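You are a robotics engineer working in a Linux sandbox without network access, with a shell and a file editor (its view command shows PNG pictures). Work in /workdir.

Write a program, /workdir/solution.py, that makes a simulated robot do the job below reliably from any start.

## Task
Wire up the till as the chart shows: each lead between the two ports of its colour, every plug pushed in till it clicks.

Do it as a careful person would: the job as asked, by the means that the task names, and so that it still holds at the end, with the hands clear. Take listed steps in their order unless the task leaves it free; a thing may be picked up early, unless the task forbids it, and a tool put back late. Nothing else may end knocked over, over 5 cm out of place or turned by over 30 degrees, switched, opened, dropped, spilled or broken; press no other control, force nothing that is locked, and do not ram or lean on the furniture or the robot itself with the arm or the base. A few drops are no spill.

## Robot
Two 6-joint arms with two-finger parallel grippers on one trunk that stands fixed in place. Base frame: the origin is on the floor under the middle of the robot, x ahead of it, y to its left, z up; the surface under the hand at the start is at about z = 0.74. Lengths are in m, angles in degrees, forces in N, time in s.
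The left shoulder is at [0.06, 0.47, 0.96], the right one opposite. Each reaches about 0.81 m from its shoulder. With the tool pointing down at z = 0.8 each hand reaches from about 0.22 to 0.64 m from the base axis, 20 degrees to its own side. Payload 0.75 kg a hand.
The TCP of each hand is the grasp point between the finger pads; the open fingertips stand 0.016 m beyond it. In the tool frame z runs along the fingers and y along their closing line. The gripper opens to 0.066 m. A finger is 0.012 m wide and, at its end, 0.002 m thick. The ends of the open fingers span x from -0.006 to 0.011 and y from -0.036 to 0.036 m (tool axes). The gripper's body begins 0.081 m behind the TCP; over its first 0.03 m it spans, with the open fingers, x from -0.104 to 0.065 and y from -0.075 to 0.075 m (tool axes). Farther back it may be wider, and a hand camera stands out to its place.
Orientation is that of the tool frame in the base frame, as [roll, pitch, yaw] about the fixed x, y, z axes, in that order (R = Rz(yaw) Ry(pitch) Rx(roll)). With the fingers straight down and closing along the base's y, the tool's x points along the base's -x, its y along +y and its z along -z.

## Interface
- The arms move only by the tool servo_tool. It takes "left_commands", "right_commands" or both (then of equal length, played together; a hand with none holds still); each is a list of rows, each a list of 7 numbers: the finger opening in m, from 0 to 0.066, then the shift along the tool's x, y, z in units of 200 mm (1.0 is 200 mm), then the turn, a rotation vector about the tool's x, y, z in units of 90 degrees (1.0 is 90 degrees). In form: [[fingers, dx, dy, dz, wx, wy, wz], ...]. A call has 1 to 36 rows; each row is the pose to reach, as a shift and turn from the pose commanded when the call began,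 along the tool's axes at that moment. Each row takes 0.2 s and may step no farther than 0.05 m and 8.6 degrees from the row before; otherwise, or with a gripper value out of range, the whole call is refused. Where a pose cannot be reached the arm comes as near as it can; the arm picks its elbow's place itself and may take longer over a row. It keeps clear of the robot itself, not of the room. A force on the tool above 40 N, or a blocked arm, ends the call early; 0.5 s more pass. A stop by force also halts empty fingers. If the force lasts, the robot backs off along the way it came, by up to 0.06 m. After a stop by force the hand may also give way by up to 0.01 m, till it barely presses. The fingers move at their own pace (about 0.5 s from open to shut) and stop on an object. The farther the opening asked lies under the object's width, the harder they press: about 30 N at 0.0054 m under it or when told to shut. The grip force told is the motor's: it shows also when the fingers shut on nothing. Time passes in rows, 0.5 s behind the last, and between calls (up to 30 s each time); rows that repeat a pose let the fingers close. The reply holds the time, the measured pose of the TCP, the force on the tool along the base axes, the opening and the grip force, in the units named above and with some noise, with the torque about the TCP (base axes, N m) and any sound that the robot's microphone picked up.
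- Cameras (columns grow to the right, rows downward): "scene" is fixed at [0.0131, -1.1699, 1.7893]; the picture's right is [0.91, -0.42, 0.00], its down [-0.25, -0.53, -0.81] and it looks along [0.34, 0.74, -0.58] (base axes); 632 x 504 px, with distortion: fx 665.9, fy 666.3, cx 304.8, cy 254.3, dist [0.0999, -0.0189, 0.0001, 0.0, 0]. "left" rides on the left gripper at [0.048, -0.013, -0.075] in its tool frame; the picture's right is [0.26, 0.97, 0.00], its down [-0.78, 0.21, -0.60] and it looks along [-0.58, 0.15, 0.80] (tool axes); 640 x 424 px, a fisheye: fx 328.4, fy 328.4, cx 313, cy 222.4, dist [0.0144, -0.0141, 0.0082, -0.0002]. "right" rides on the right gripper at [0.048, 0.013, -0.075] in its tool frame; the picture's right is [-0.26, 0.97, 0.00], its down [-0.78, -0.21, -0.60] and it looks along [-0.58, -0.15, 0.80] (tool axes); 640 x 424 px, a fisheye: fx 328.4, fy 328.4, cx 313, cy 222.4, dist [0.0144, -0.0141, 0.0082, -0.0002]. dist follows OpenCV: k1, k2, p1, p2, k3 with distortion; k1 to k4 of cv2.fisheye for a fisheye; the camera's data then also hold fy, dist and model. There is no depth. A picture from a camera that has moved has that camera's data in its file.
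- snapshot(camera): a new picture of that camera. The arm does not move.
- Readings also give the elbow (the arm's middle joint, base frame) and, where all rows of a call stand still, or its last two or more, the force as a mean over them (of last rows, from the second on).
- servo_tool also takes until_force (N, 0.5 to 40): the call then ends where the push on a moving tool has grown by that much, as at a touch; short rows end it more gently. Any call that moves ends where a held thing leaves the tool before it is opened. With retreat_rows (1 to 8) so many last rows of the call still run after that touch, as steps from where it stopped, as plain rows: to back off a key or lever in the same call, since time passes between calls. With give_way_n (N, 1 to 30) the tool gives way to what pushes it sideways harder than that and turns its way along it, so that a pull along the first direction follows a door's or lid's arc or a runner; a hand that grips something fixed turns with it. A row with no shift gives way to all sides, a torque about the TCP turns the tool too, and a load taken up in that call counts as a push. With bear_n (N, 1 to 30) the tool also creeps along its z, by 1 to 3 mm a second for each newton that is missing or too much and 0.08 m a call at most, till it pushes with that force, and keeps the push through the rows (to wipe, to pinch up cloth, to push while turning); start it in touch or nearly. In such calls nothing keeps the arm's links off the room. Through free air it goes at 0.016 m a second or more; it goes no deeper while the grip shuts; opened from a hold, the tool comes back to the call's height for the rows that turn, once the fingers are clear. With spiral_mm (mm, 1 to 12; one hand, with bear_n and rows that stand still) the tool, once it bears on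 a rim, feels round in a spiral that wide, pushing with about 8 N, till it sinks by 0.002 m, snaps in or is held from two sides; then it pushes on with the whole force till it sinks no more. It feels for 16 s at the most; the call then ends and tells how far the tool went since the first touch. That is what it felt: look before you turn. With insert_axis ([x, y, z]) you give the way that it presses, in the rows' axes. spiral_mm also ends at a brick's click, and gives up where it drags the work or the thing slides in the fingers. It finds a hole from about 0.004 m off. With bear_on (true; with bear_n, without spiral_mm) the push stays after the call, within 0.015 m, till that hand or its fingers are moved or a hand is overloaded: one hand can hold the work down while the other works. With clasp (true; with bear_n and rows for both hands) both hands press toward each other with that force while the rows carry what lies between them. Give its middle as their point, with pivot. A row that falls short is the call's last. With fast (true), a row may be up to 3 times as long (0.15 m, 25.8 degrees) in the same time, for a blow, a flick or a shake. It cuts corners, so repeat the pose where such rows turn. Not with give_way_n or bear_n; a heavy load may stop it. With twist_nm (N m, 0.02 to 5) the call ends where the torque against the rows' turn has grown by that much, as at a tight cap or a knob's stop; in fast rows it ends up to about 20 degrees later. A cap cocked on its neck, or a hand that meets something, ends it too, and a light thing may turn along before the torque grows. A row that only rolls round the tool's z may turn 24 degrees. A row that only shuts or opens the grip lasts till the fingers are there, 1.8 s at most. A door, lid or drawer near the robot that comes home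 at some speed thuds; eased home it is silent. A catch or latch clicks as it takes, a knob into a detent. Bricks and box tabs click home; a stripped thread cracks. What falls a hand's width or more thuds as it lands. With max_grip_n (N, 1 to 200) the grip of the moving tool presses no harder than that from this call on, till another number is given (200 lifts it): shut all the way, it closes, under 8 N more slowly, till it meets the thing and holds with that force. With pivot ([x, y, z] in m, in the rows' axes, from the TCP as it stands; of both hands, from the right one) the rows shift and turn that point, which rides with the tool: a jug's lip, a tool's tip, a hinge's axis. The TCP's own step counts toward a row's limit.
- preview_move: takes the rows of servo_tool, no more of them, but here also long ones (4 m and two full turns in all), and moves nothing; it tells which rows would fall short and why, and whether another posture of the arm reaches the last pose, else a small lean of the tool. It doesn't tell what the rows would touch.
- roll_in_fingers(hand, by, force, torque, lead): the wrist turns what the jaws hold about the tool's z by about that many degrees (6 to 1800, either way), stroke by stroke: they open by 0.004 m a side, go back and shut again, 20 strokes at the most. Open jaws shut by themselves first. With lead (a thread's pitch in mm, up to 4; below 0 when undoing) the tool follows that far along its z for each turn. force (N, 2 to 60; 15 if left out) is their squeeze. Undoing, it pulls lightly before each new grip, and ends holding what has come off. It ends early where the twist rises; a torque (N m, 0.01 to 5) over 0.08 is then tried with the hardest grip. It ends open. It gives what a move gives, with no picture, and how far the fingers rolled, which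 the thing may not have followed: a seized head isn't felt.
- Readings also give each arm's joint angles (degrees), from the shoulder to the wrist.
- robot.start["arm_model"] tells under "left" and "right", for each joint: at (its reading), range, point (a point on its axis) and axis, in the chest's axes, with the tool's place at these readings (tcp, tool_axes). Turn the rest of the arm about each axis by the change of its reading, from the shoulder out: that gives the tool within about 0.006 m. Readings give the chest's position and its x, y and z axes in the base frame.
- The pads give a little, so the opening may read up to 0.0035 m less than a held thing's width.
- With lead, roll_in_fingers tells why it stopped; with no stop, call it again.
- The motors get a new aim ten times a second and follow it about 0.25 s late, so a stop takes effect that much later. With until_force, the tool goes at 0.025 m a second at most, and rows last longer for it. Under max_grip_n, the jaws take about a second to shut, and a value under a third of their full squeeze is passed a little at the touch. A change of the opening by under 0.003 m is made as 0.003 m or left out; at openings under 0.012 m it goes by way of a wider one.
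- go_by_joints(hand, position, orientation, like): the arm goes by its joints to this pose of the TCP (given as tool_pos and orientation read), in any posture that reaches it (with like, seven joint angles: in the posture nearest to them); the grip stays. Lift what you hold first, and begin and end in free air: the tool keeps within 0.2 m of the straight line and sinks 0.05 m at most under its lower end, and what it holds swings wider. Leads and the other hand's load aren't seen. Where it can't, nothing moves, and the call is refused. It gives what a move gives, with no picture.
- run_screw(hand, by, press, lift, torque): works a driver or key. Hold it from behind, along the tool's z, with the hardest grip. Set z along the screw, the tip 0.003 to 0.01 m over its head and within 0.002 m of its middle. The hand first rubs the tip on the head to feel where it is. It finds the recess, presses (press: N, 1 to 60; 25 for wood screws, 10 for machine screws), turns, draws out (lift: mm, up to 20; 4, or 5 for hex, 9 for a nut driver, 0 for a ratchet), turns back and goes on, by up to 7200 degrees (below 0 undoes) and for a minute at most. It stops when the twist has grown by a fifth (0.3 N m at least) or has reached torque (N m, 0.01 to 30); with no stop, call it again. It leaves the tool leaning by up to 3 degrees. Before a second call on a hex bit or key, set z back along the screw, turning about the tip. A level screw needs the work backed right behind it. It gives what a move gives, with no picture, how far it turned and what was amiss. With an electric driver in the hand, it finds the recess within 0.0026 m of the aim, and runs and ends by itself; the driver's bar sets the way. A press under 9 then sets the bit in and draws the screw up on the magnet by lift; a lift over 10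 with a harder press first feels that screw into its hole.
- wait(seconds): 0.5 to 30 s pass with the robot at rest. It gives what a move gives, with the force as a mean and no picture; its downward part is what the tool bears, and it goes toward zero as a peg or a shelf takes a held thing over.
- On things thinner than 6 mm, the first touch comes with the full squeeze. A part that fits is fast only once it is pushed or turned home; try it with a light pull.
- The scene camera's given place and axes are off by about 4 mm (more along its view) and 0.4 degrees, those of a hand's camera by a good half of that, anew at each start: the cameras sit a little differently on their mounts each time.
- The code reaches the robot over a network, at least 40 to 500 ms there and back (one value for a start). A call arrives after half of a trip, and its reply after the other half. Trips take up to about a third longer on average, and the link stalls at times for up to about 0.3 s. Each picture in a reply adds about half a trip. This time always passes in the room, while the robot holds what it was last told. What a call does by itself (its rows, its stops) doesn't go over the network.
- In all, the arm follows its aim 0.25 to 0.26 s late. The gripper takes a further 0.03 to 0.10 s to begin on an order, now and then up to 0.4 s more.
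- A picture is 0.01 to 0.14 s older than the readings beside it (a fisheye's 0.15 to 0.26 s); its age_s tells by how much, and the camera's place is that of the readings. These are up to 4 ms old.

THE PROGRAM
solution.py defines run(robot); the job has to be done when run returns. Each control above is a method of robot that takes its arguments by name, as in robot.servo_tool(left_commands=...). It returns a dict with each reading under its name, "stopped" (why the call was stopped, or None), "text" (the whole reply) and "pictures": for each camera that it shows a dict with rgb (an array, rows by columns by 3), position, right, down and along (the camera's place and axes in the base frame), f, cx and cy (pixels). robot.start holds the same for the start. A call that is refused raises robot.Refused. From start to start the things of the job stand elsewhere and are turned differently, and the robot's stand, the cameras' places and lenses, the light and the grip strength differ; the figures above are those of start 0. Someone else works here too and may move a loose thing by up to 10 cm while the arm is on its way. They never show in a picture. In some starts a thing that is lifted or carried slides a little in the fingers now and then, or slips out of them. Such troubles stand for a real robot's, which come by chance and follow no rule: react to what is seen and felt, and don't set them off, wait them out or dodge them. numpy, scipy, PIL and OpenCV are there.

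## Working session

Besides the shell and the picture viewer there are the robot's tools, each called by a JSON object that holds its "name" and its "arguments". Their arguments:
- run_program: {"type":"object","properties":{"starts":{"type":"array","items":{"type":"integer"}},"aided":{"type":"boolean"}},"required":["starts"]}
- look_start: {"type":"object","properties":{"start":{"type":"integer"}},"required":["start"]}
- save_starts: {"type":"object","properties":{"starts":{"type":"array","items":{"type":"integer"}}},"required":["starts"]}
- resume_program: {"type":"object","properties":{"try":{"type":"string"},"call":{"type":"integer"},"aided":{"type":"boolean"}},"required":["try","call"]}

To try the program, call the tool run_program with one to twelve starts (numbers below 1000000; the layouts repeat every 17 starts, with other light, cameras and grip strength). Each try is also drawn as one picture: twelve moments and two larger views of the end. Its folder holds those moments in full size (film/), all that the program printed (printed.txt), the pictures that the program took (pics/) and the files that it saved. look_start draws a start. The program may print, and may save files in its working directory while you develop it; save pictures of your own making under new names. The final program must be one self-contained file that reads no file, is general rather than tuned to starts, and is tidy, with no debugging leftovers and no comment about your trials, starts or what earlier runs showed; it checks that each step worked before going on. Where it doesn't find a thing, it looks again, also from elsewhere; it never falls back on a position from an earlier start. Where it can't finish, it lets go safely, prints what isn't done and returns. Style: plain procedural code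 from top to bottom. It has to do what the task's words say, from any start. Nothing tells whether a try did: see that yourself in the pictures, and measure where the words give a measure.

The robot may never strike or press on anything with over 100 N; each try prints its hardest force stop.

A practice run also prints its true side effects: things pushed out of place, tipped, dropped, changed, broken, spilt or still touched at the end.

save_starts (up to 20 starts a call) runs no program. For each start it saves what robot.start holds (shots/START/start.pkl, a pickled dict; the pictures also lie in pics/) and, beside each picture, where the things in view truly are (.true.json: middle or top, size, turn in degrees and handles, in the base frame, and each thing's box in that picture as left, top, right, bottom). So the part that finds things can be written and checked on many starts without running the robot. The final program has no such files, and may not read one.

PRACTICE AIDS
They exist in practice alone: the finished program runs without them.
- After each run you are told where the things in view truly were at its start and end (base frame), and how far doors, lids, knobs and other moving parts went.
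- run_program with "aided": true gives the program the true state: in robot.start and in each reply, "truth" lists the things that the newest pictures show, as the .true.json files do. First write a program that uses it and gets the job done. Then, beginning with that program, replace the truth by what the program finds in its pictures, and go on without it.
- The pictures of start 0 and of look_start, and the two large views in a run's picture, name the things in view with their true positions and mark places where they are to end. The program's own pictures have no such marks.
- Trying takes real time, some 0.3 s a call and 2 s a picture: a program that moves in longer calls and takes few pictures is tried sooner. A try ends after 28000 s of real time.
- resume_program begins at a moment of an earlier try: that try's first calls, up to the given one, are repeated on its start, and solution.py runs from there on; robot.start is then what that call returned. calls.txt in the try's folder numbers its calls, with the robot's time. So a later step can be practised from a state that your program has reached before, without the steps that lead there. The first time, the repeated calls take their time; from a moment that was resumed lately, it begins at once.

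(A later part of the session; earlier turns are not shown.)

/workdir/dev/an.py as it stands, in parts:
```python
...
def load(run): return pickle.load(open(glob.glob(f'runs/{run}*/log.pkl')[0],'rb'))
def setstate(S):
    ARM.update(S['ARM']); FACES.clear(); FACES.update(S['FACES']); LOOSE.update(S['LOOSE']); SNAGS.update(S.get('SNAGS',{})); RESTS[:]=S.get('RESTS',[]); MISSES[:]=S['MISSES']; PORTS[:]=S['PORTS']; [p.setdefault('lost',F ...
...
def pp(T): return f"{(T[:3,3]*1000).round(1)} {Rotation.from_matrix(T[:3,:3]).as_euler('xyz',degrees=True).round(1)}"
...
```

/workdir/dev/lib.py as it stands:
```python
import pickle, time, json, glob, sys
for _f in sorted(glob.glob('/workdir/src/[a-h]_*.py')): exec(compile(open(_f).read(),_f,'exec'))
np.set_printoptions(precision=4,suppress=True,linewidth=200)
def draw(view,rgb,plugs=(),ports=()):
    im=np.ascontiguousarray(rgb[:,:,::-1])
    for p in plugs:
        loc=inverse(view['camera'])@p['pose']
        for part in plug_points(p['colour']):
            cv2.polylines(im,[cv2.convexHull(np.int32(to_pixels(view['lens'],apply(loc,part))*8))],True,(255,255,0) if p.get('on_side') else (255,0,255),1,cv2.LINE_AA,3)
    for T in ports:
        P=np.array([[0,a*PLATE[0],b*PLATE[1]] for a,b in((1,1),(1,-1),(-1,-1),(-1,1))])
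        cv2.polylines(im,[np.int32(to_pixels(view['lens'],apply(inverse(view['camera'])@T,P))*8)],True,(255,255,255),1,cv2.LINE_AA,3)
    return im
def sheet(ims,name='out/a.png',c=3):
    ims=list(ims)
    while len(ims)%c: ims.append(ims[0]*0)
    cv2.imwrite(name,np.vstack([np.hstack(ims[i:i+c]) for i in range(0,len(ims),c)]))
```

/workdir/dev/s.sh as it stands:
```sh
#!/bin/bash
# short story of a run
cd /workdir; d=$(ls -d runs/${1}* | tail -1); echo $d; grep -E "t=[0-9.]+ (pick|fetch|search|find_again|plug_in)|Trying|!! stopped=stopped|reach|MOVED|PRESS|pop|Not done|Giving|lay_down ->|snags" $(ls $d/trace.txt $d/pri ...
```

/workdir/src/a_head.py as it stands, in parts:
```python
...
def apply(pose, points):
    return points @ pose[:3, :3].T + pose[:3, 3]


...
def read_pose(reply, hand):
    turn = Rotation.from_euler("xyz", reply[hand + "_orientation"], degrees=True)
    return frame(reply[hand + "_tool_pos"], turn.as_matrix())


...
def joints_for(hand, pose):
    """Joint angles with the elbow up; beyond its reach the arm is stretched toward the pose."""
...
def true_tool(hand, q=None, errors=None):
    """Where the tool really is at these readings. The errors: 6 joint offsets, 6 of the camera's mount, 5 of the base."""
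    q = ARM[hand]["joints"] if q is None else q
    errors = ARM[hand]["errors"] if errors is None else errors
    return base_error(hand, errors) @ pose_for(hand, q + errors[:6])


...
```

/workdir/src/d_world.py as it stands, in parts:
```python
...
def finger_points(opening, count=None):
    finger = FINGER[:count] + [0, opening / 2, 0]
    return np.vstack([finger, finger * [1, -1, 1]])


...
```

View /workdir/out/a.png

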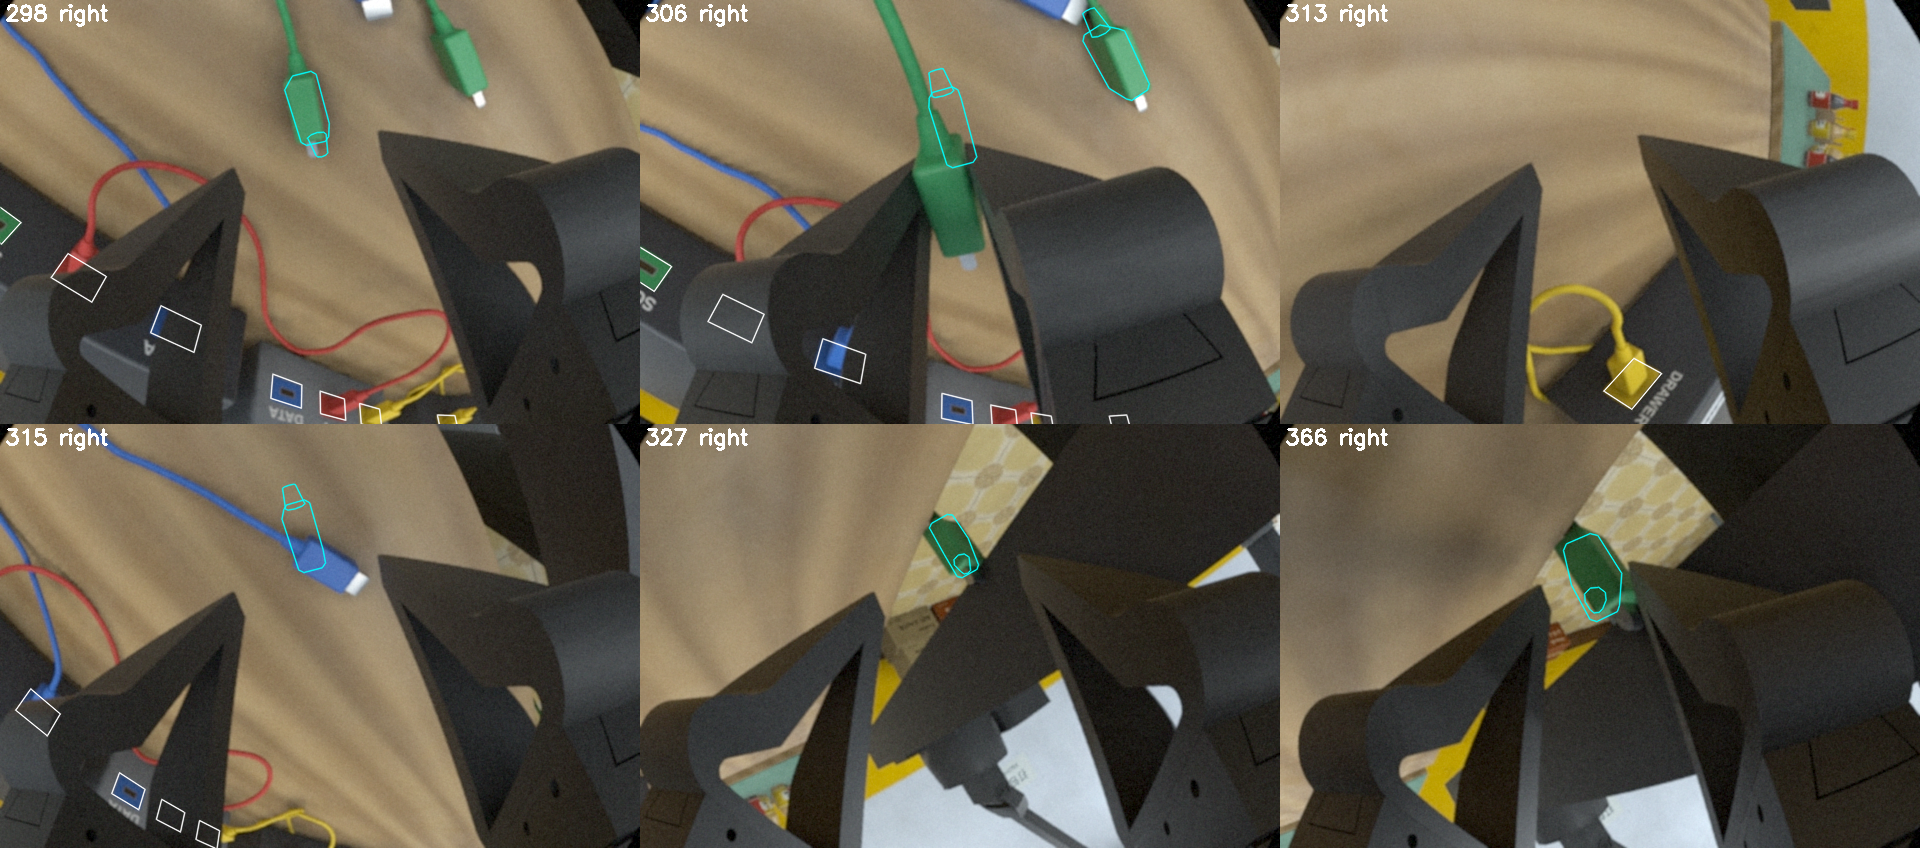

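View /workdir/runs/073_start27/film.png

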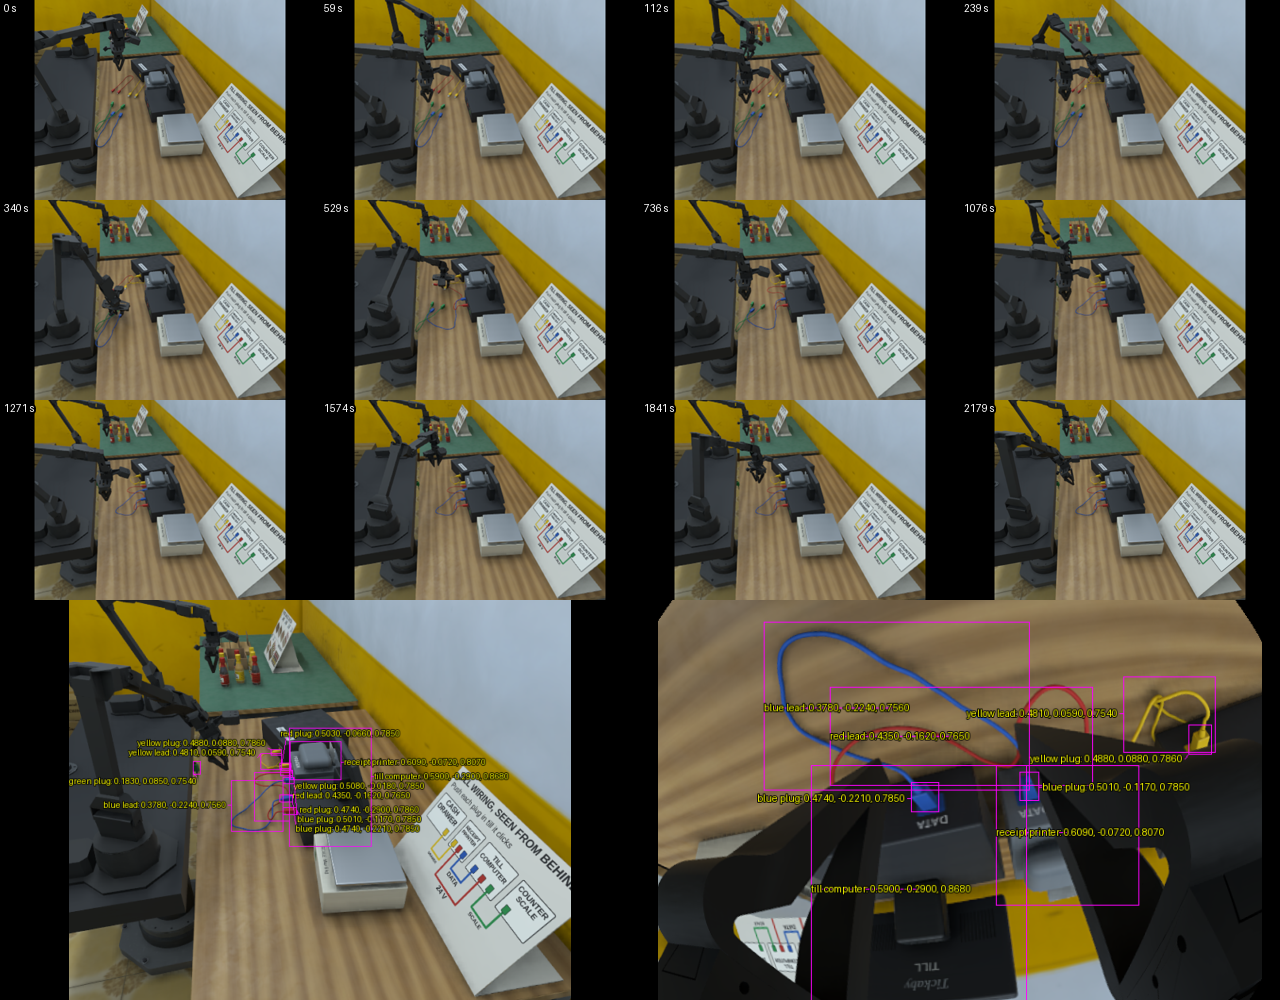

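```bash
cd /workdir && cat > dev/t78.py <<'E'
exec(open('dev/an.py').read())
L=load(sys.argv[1]); h=sys.argv[2]
for i in range(int(sys.argv[3]),int(sys.argv[4])):
    d=L[i]
    if d['call']!='servo_tool' or h+'_commands' not in d['kw']: continue
    setstate(d['state']); T=true_tool(h,joints_for(h,read_pose(d,h)))
    print(i,len(d['kw'][h+'_commands']),d['kw'][h+'_commands'][-1][0],d.get(h+'_gripper_width'),pp(T),'tips z %.1f'%(1000*apply(T,finger_points(d[h+'_gripper_width'],4))[:,2].min()),d.get(h+'_mean force',d.get(h+'_ft_force')),(d.get('stopped') or '')[:30])
E
python dev/t78.py 073_start27 right 316 326;  python dev/t78.py 073_start27 right 330 337; grep -E "^\[(31[5-9]|32[0-2])\]" runs/073_start27/trace.txt | cut -c1-250; for s in 19 33; do dev/s.sh 073_start$s | grep -vE "lay_down|plug_in" | cut -c1-200; done
```

```text
316 19 0.045 0.0448 [ 294.5 -196.7  819.4] [-179.9   25.1  -66.8] tips z 801.5 [1.59, 1.64, 3.65] 
318 5 0.031 0.0307 [ 284.6 -174.2  777.6] [-179.4   25.2  -65.6] tips z 759.6 [-6.27, -5.7, 4.76] 
320 6 0.031 0.0307 [ 282.6 -170.8  758.6] [179.7  24.9 -66.5] tips z 740.7 [-5.91, -6.08, 5.74] 
321 3 0.031 0.0314 [ 283.5 -168.5  757.2] [-179.4   25.1  -65.9] tips z 739.2 [-4.12, -9.0, 12.17] 
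322 5 0.0 0.0233 [ 282.2 -167.8  757.1] [-179.7   25.1  -66.2] tips z 739.2 [-2.31, -9.48, 13.91] stopped in row 1 (right hand):
323 2 0.0 0.0159 [ 282.6 -167.3  757.5] [-179.5   25.3  -66. ] tips z 739.6 [-3.9, -2.6, 3.5] 
324 5 0.0279 0.0278 [ 282.8 -166.8  757.5] [-179.5   25.4  -65.9] tips z 739.5 [0.72, 0.69, -0.07] 
325 5 0.0279 0.0278 [ 290.3 -185.3  797.1] [-179.5   25.3  -65.9] tips z 779.1 [7.31, 6.68, -7.52] 
330 5 0.031 0.0307 [ 287.6 -176.5  777.9] [-179.5   19.9  -66.7] tips z 760.0 [-6.57, -6.32, 4.68] 
332 7 0.031 0.0307 [ 285.6 -171.   758.3] [179.9  20.  -67. ] tips z 740.5 [-5.88, -5.93, 5.11] 
333 3 0.031 0.0303 [ 286.  -170.2  756.9] [-179.7   20.3  -66.4] tips z 739.0 [-4.97, -7.49, 10.17] 
334 5 0.0 0.0159 [ 286.2 -169.8  756.9] [-179.6   20.3  -66.4] tips z 739.0 [-3.31, -6.76, 12.5] 
336 5 0.0 0.0159 [ 283.5 -170.1  809. ] [179.9  20.3 -65.8] tips z 791.2 [-1.63, -0.99, -7.74] 
[315] t=770.1 pick blue [ 279.9 -163.1  742.1] [-14.8  -1.9 113.3] right t25 l0 a-4 s14 -> printer 0.0
[317]    sight -> blue [ 278.3 -162.4  743.3] [ -0.3  -0.1 113.8] rim 0.078 [([0.276, -0.169, 0.746], 22.0, 90), ([0.474, -0.221, 0.785], -87.0, 91)]
[319]    sight -> blue [ 278.3 -162.4  743.8] [ -0.6  -2.2 113.8] rim 0.077 [([0.276, -0.169, 0.746], 22.0, 90), ([0.474, -0.221, 0.785], -87.0, 91)]
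runs/073_start19
[26] find_snags -> {}
[26] pick blue SIDE [205. -171.6 749.6] [103.8 -0.7 130.1] right t35 l0 a-45 s14 -> None 0.0
[60] PRESS printer blue right -0.6(-0) 0.5(-1) 1.3(-2) 2.0(-2) 2.8(-2) [2.8 4.2 -2.5] [-0. -24. 2.] 9 => False
[72] PRESS printer blue right 3.4(-3) 4.1(-3) 4.6(-3) 6.2(-2) 7.9(-1) 11.3(-1) 13.0(-0) 14.3(-0) [14.3 2.7 -0.3] [13. -17. 2.] 19 => False
[84] MOVED printer blue [412.6 38.1 784.8] [0. 0. -4.5] -> [423.5 28.2 785. ] [-0.3 -0.1 -3.1]
[101] PRESS printer blue right 5.1(-1) 8.3(-1) 11.8(-1) [11.8 -0.8 -1.3] [4. -2. 2.] 18 => False
[108] PRESS printer blue right 12.8(-2) 13.6(-2) 16.2(-2) [16.2 -1.3 -1.8] [5. -17. 1.] 12 => True
[118] pick red [218.2 107.8 745.7] [-2.7 -0.3 -125.7] left t45 l0 a-4 s14 -> printer 1.6
[149] PRESS printer red left 5.8(-1) 9.8(-0) [9.8 2.2 -0.4] [-2. 7. -1.] 7 => True
[155] pick green [388. -169.2 743.4] [-0.2 -1.5 53. ] right t15 l-10 a-4 s14 -> scale 1.0
[185] PRESS scale green right 2.6(-0) 6.2(1) 7.2(0) 9.3(0) 10.9(0) [10.9 0.2 0.3] [2. -3. -2.] 11 => True
[191] pick yellow [375.1 -28.3 747.2] [1.6 1.5 -66.8] left t10 l0 a3 s14 -> cash drawer 1.3
[210] pick green [338.8 -127.9 745.8] [3. 1.3 53.4] right t15 l0 a-4 s14 -> till 0.2
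  X the green plug is not where it was.
[213] pick green [321.4 -149.8 745.4] [-0.6 -0.9 33.4] right t15 l0 a-4 s14 -> till 0.2
[246] PRESS till green right 4.8(-0) 6.6(-1) 7.7(-1) 8.8(-1) 10.0(-1) [10. 0.3 -1.1] [-1. -7. 0.] 7 => True
[252] pick yellow [311.2 338.8 751.3] [5.4 -0.7 83.5] left t25 l0 a-4 s14 -> cash drawer 0.0
[273] pick yellow [338.8 -73.8 747.6] [0.5 -1. -52.2] left t20 l0 a3 s14 -> printer 0.6
[305] PRESS printer yellow left 7.9(-0) 11.3(-1) 14.3(-1) 16.7(-1) [16.7 1.8 -0.8] [-1. 5. -2.] 8 => True
[311] pick yellow SIDE [341.2 -42.2 752.2] [119.4 4. 47.6] right t0 l0 a-4 s14 -> None 3.5
  X the yellow plug is not where it was.
[314] search yellow
[317] pick red [267.6 13. 745.4] [3.1 1.9 -118. ] right t10 l-20 a3 s8 -> till 3.1
[339] pick red [330.1 -63.1 750.2] [-0.8 1.5 -68.3] right t25 l0 a-4 s14 -> till 0.0
[374] PRESS till red right 6.7(-1) 8.0(-1) 9.0(-2) 11.3(-2) [11.3 -0.3 -2.2] [-2. -10. 3.] 5 => True
[380] pick blue SIDE [262.4 -56.2 748.4] [89. 0.5 -72.4] right t-10 l0 a-4 s14 -> None 3.8
[397] pick blue SIDE [331.3 -120.5 747.5] [87.3 -2.6 -60.2] left t30 l0 a-45 s14 -> None 0.4
[447] PRESS till blue right 4.9(-0) 6.3(-1) 6.8(-1) 8.8(-1) 9.8(-1) 10.9(-1) [10.9 0.5 -0.9] [-2. -11. -4.] 9 => True
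[453] search yellow
[456] pick yellow [320.3 147.9 748.9] [-17.1 4.4 -178.3] left t10 l0 a-4 s14 -> cash drawer 0.6
[474] search yellow
[476] pick yellow [326.9 139. 746.2] [0.2 0.7 -140.9] left t20 l20 a-4 s8 -> cash drawer 1.5
[507] PRESS cash drawer yellow left 6.6(0) 10.3(-0) 14.4(-0) [14.4 0. -0.1] [-0. 6. -3.] 8 => True
runs/073_start33
[26] find_snags -> {'yellow': [(array([0.5113, 0.2937, 0.742 ]), np.float64(0.06803534576933318))]}
[26] pick green [476.8 -59.6 745.2] [0.5 -1.4 94.3] right t20 l-20 a-4 s8 -> scale 1.6
[44] pick yellow [500.8 191.4 746.4] [-1.3 -1.7 -99. ] left t10 l20 a-4 s8 -> cash drawer 2.3
[63] pick yellow [452.6 197. 746.4] [0.2 0.5 -97.7] left t15 l0 a-4 s14 -> cash drawer 0.2
[93] PRESS cash drawer yellow left 4.6(0) 7.3(0) 8.6(0) 10.7(0) 12.8(1) [12.8 -0.2 0.6] [0. 1. 0.] 12 => True
[99] pick green [428.2 -83.4 746.2] [-0.6 0.8 89.6] right t25 l0 a-4 s14 -> scale 0.2
[128] PRESS scale green right 3.2(0) 5.8(0) 7.9(-0) [7.9 -0.1 -0. ] [3. -1. -1.] 13 => True
[134] pick green [351.8 -114.2 746.8] [-0.1 -1.6 121.4] right t25 l0 a-4 s14 -> till 0.0
  X the green plug is not where it was.
[136] pick red [356.9 55.6 747.2] [1.3 -0.3 -106.7] left t25 l0 a-4 s14 -> printer 0.0
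[168] PRESS printer red left 5.5(-1) 8.1(-1) 10.2(-1) [10.2 1.8 -1. ] [-2. 8. -2.] 10 => True
[174] pick green [348.4 -200.7 743.5] [2. 16.1 -85.9] right t25 l0 a-4 s14 -> till 0.0
  X the green plug is not where it was.
[177] pick green [350.4 -173.8 746.9] [0.2 0. 97.6] right t25 l0 a-4 s14 -> till 0.0
[209] PRESS till green right 4.3(-0) 5.7(-1) 7.5(-1) 8.9(-1) [8.9 0. -0.8] [0. -6. 0.] 9 => True
[215] pick blue [366.2 -43.9 747.4] [-1.7 -1.9 62. ] right t25 l0 a-4 s14 -> till 0.5
[244] PRESS till blue right 4.0(-0) 6.5(-1) 9.1(-1) 10.8(-1) [10.8 0.3 -0.6] [0. -6. -0.] 15 => True
[250] pick blue [322.5 -22.9 746.1] [9.5 -0.4 69.1] left t15 l-10 a-4 s14 -> printer 1.2
  X the blue plug is not where it was.
[253] pick yellow SIDE [412. 312.6 753.6] [53.5 -2.3 -55.3] left t-10 l20 a-9 s8 -> None 5.5
  X the left fingers do not get down to the table.
[270] pick yellow SIDE [422.7 257.4 755. ] [58. 6.9 -53.4] left t0 l10 a9 s8 -> None 5.6
[288] pick yellow [443.2 253.3 747.2] [-32.4 17. -40.7] left t20 l20 a-4 s8 -> printer 1.5
[306] pick yellow [455.8 248.6 750.9] [-36.8 -3.3 -57.6] left t15 l20 a3 s8 -> printer 2.1
[323] pick red [310.9 68.2 748.2] [0.7 -0.6 -100.8] left t35 l0 a-22 s8 -> None 5.7
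[342] pick red [352.9 -86.4 746.8] [0.6 0.4 -63.7] right t25 l0 a-4 s14 -> till 0.0
[374] PRESS till red right 5.6(-1) 7.4(-1) 9.7(-1) 11.3(-2) [11.3 -0.6 -1.8] [1. -5. 1.] 12 => True
[380] pick blue [326.8 55.6 746. ] [-0.6 0.3 68. ] left t25 l0 a-4 s14 -> printer 0.0
[418] PRESS printer blue left 3.0(0) 4.5(0) 5.8(-0) 6.1(-1) 6.9(-1) 8.1(-1) 8.4(-1) 10.3(-2) 11.6(-2) 13.0(-2) 14.1(-2) 15.6(-1) [15.6 -1. -1.3] [-9. 
[424] pick yellow SIDE [465.5 224. 748.8] [97.7 -0.5 -51.6] left t0 l10 a-4 s14 -> None 4.2
[443] pick yellow [462. 244.3 744.3] [-35.5 3.5 -55.4] left t15 l20 a3 s8 -> printer 2.1
  X the left fingers do not get down to the table.
[461] search yellow
[463] pick yellow SIDE [413.8 255.5 748.1] [124.5 -1.5 -95.3] left t0 l0 a-4 s14 -> None 3.5
[481] pick yellow SIDE [373. 310.9 750.1] [92.2 2.2 -92.2] left t0 l0 a-4 s14 -> None 3.5
[498] pick yellow [432.6 313.5 750.2] [-13.1 -3.2 -76.4] left t25 l0 a-4 s14 -> printer 0.0
  X the yellow plug is not where it was.
[504] search yellow
[508] pick yellow SIDE [405.4 330.2 750.5] [74.3 -1.2 -164.5] left t0 l0 a-4 s14 -> None 3.5
[526] pick yellow SIDE [383.8 332. 753.5] [96.3 7.4 -154.8] left t0 l0 a-4 s14 -> None 3.5
[548] search yellow
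[550] pick yellow [425.1 233.9 748.1] [1.4 1.4 -62.1] left t25 l0 a-4 s14 -> printer 0.0
[603] PRESS printer yellow left 3.1(-0) 5.7(0) 6.6(-0) 6.9(-0) 7.6(-0) 8.3(0) 9.0(0) 10.0(0) 10.5(0) 11.7(0) 12.8(1) 13.5(1) 14.3(1) 15.2(1) 16.2(1) 1
[619] pick yellow [366. 307.7 744.6] [-1. 5.7 -27.8] left t10 l0 a-4 s14 -> printer 0.3
[636] pick yellow [415.7 245.1 749.1] [6.8 1. -2.4] left t25 l0 a-4 s14 -> printer 0.0
[649] MOVED printer yellow [543.8 190. 786.3] [0. 0. 3.2] -> [540.8 182.6 786. ] [-0.2 0.1 3.7]
[670] PRESS printer yellow left 4.6(-0) 8.9(1) 12.7(2) 17.1(2) 22.5(4) 26.3(4) 28.5(2) [28.5 0.3 1.9] [5. 3. -4.] 18 => True
```

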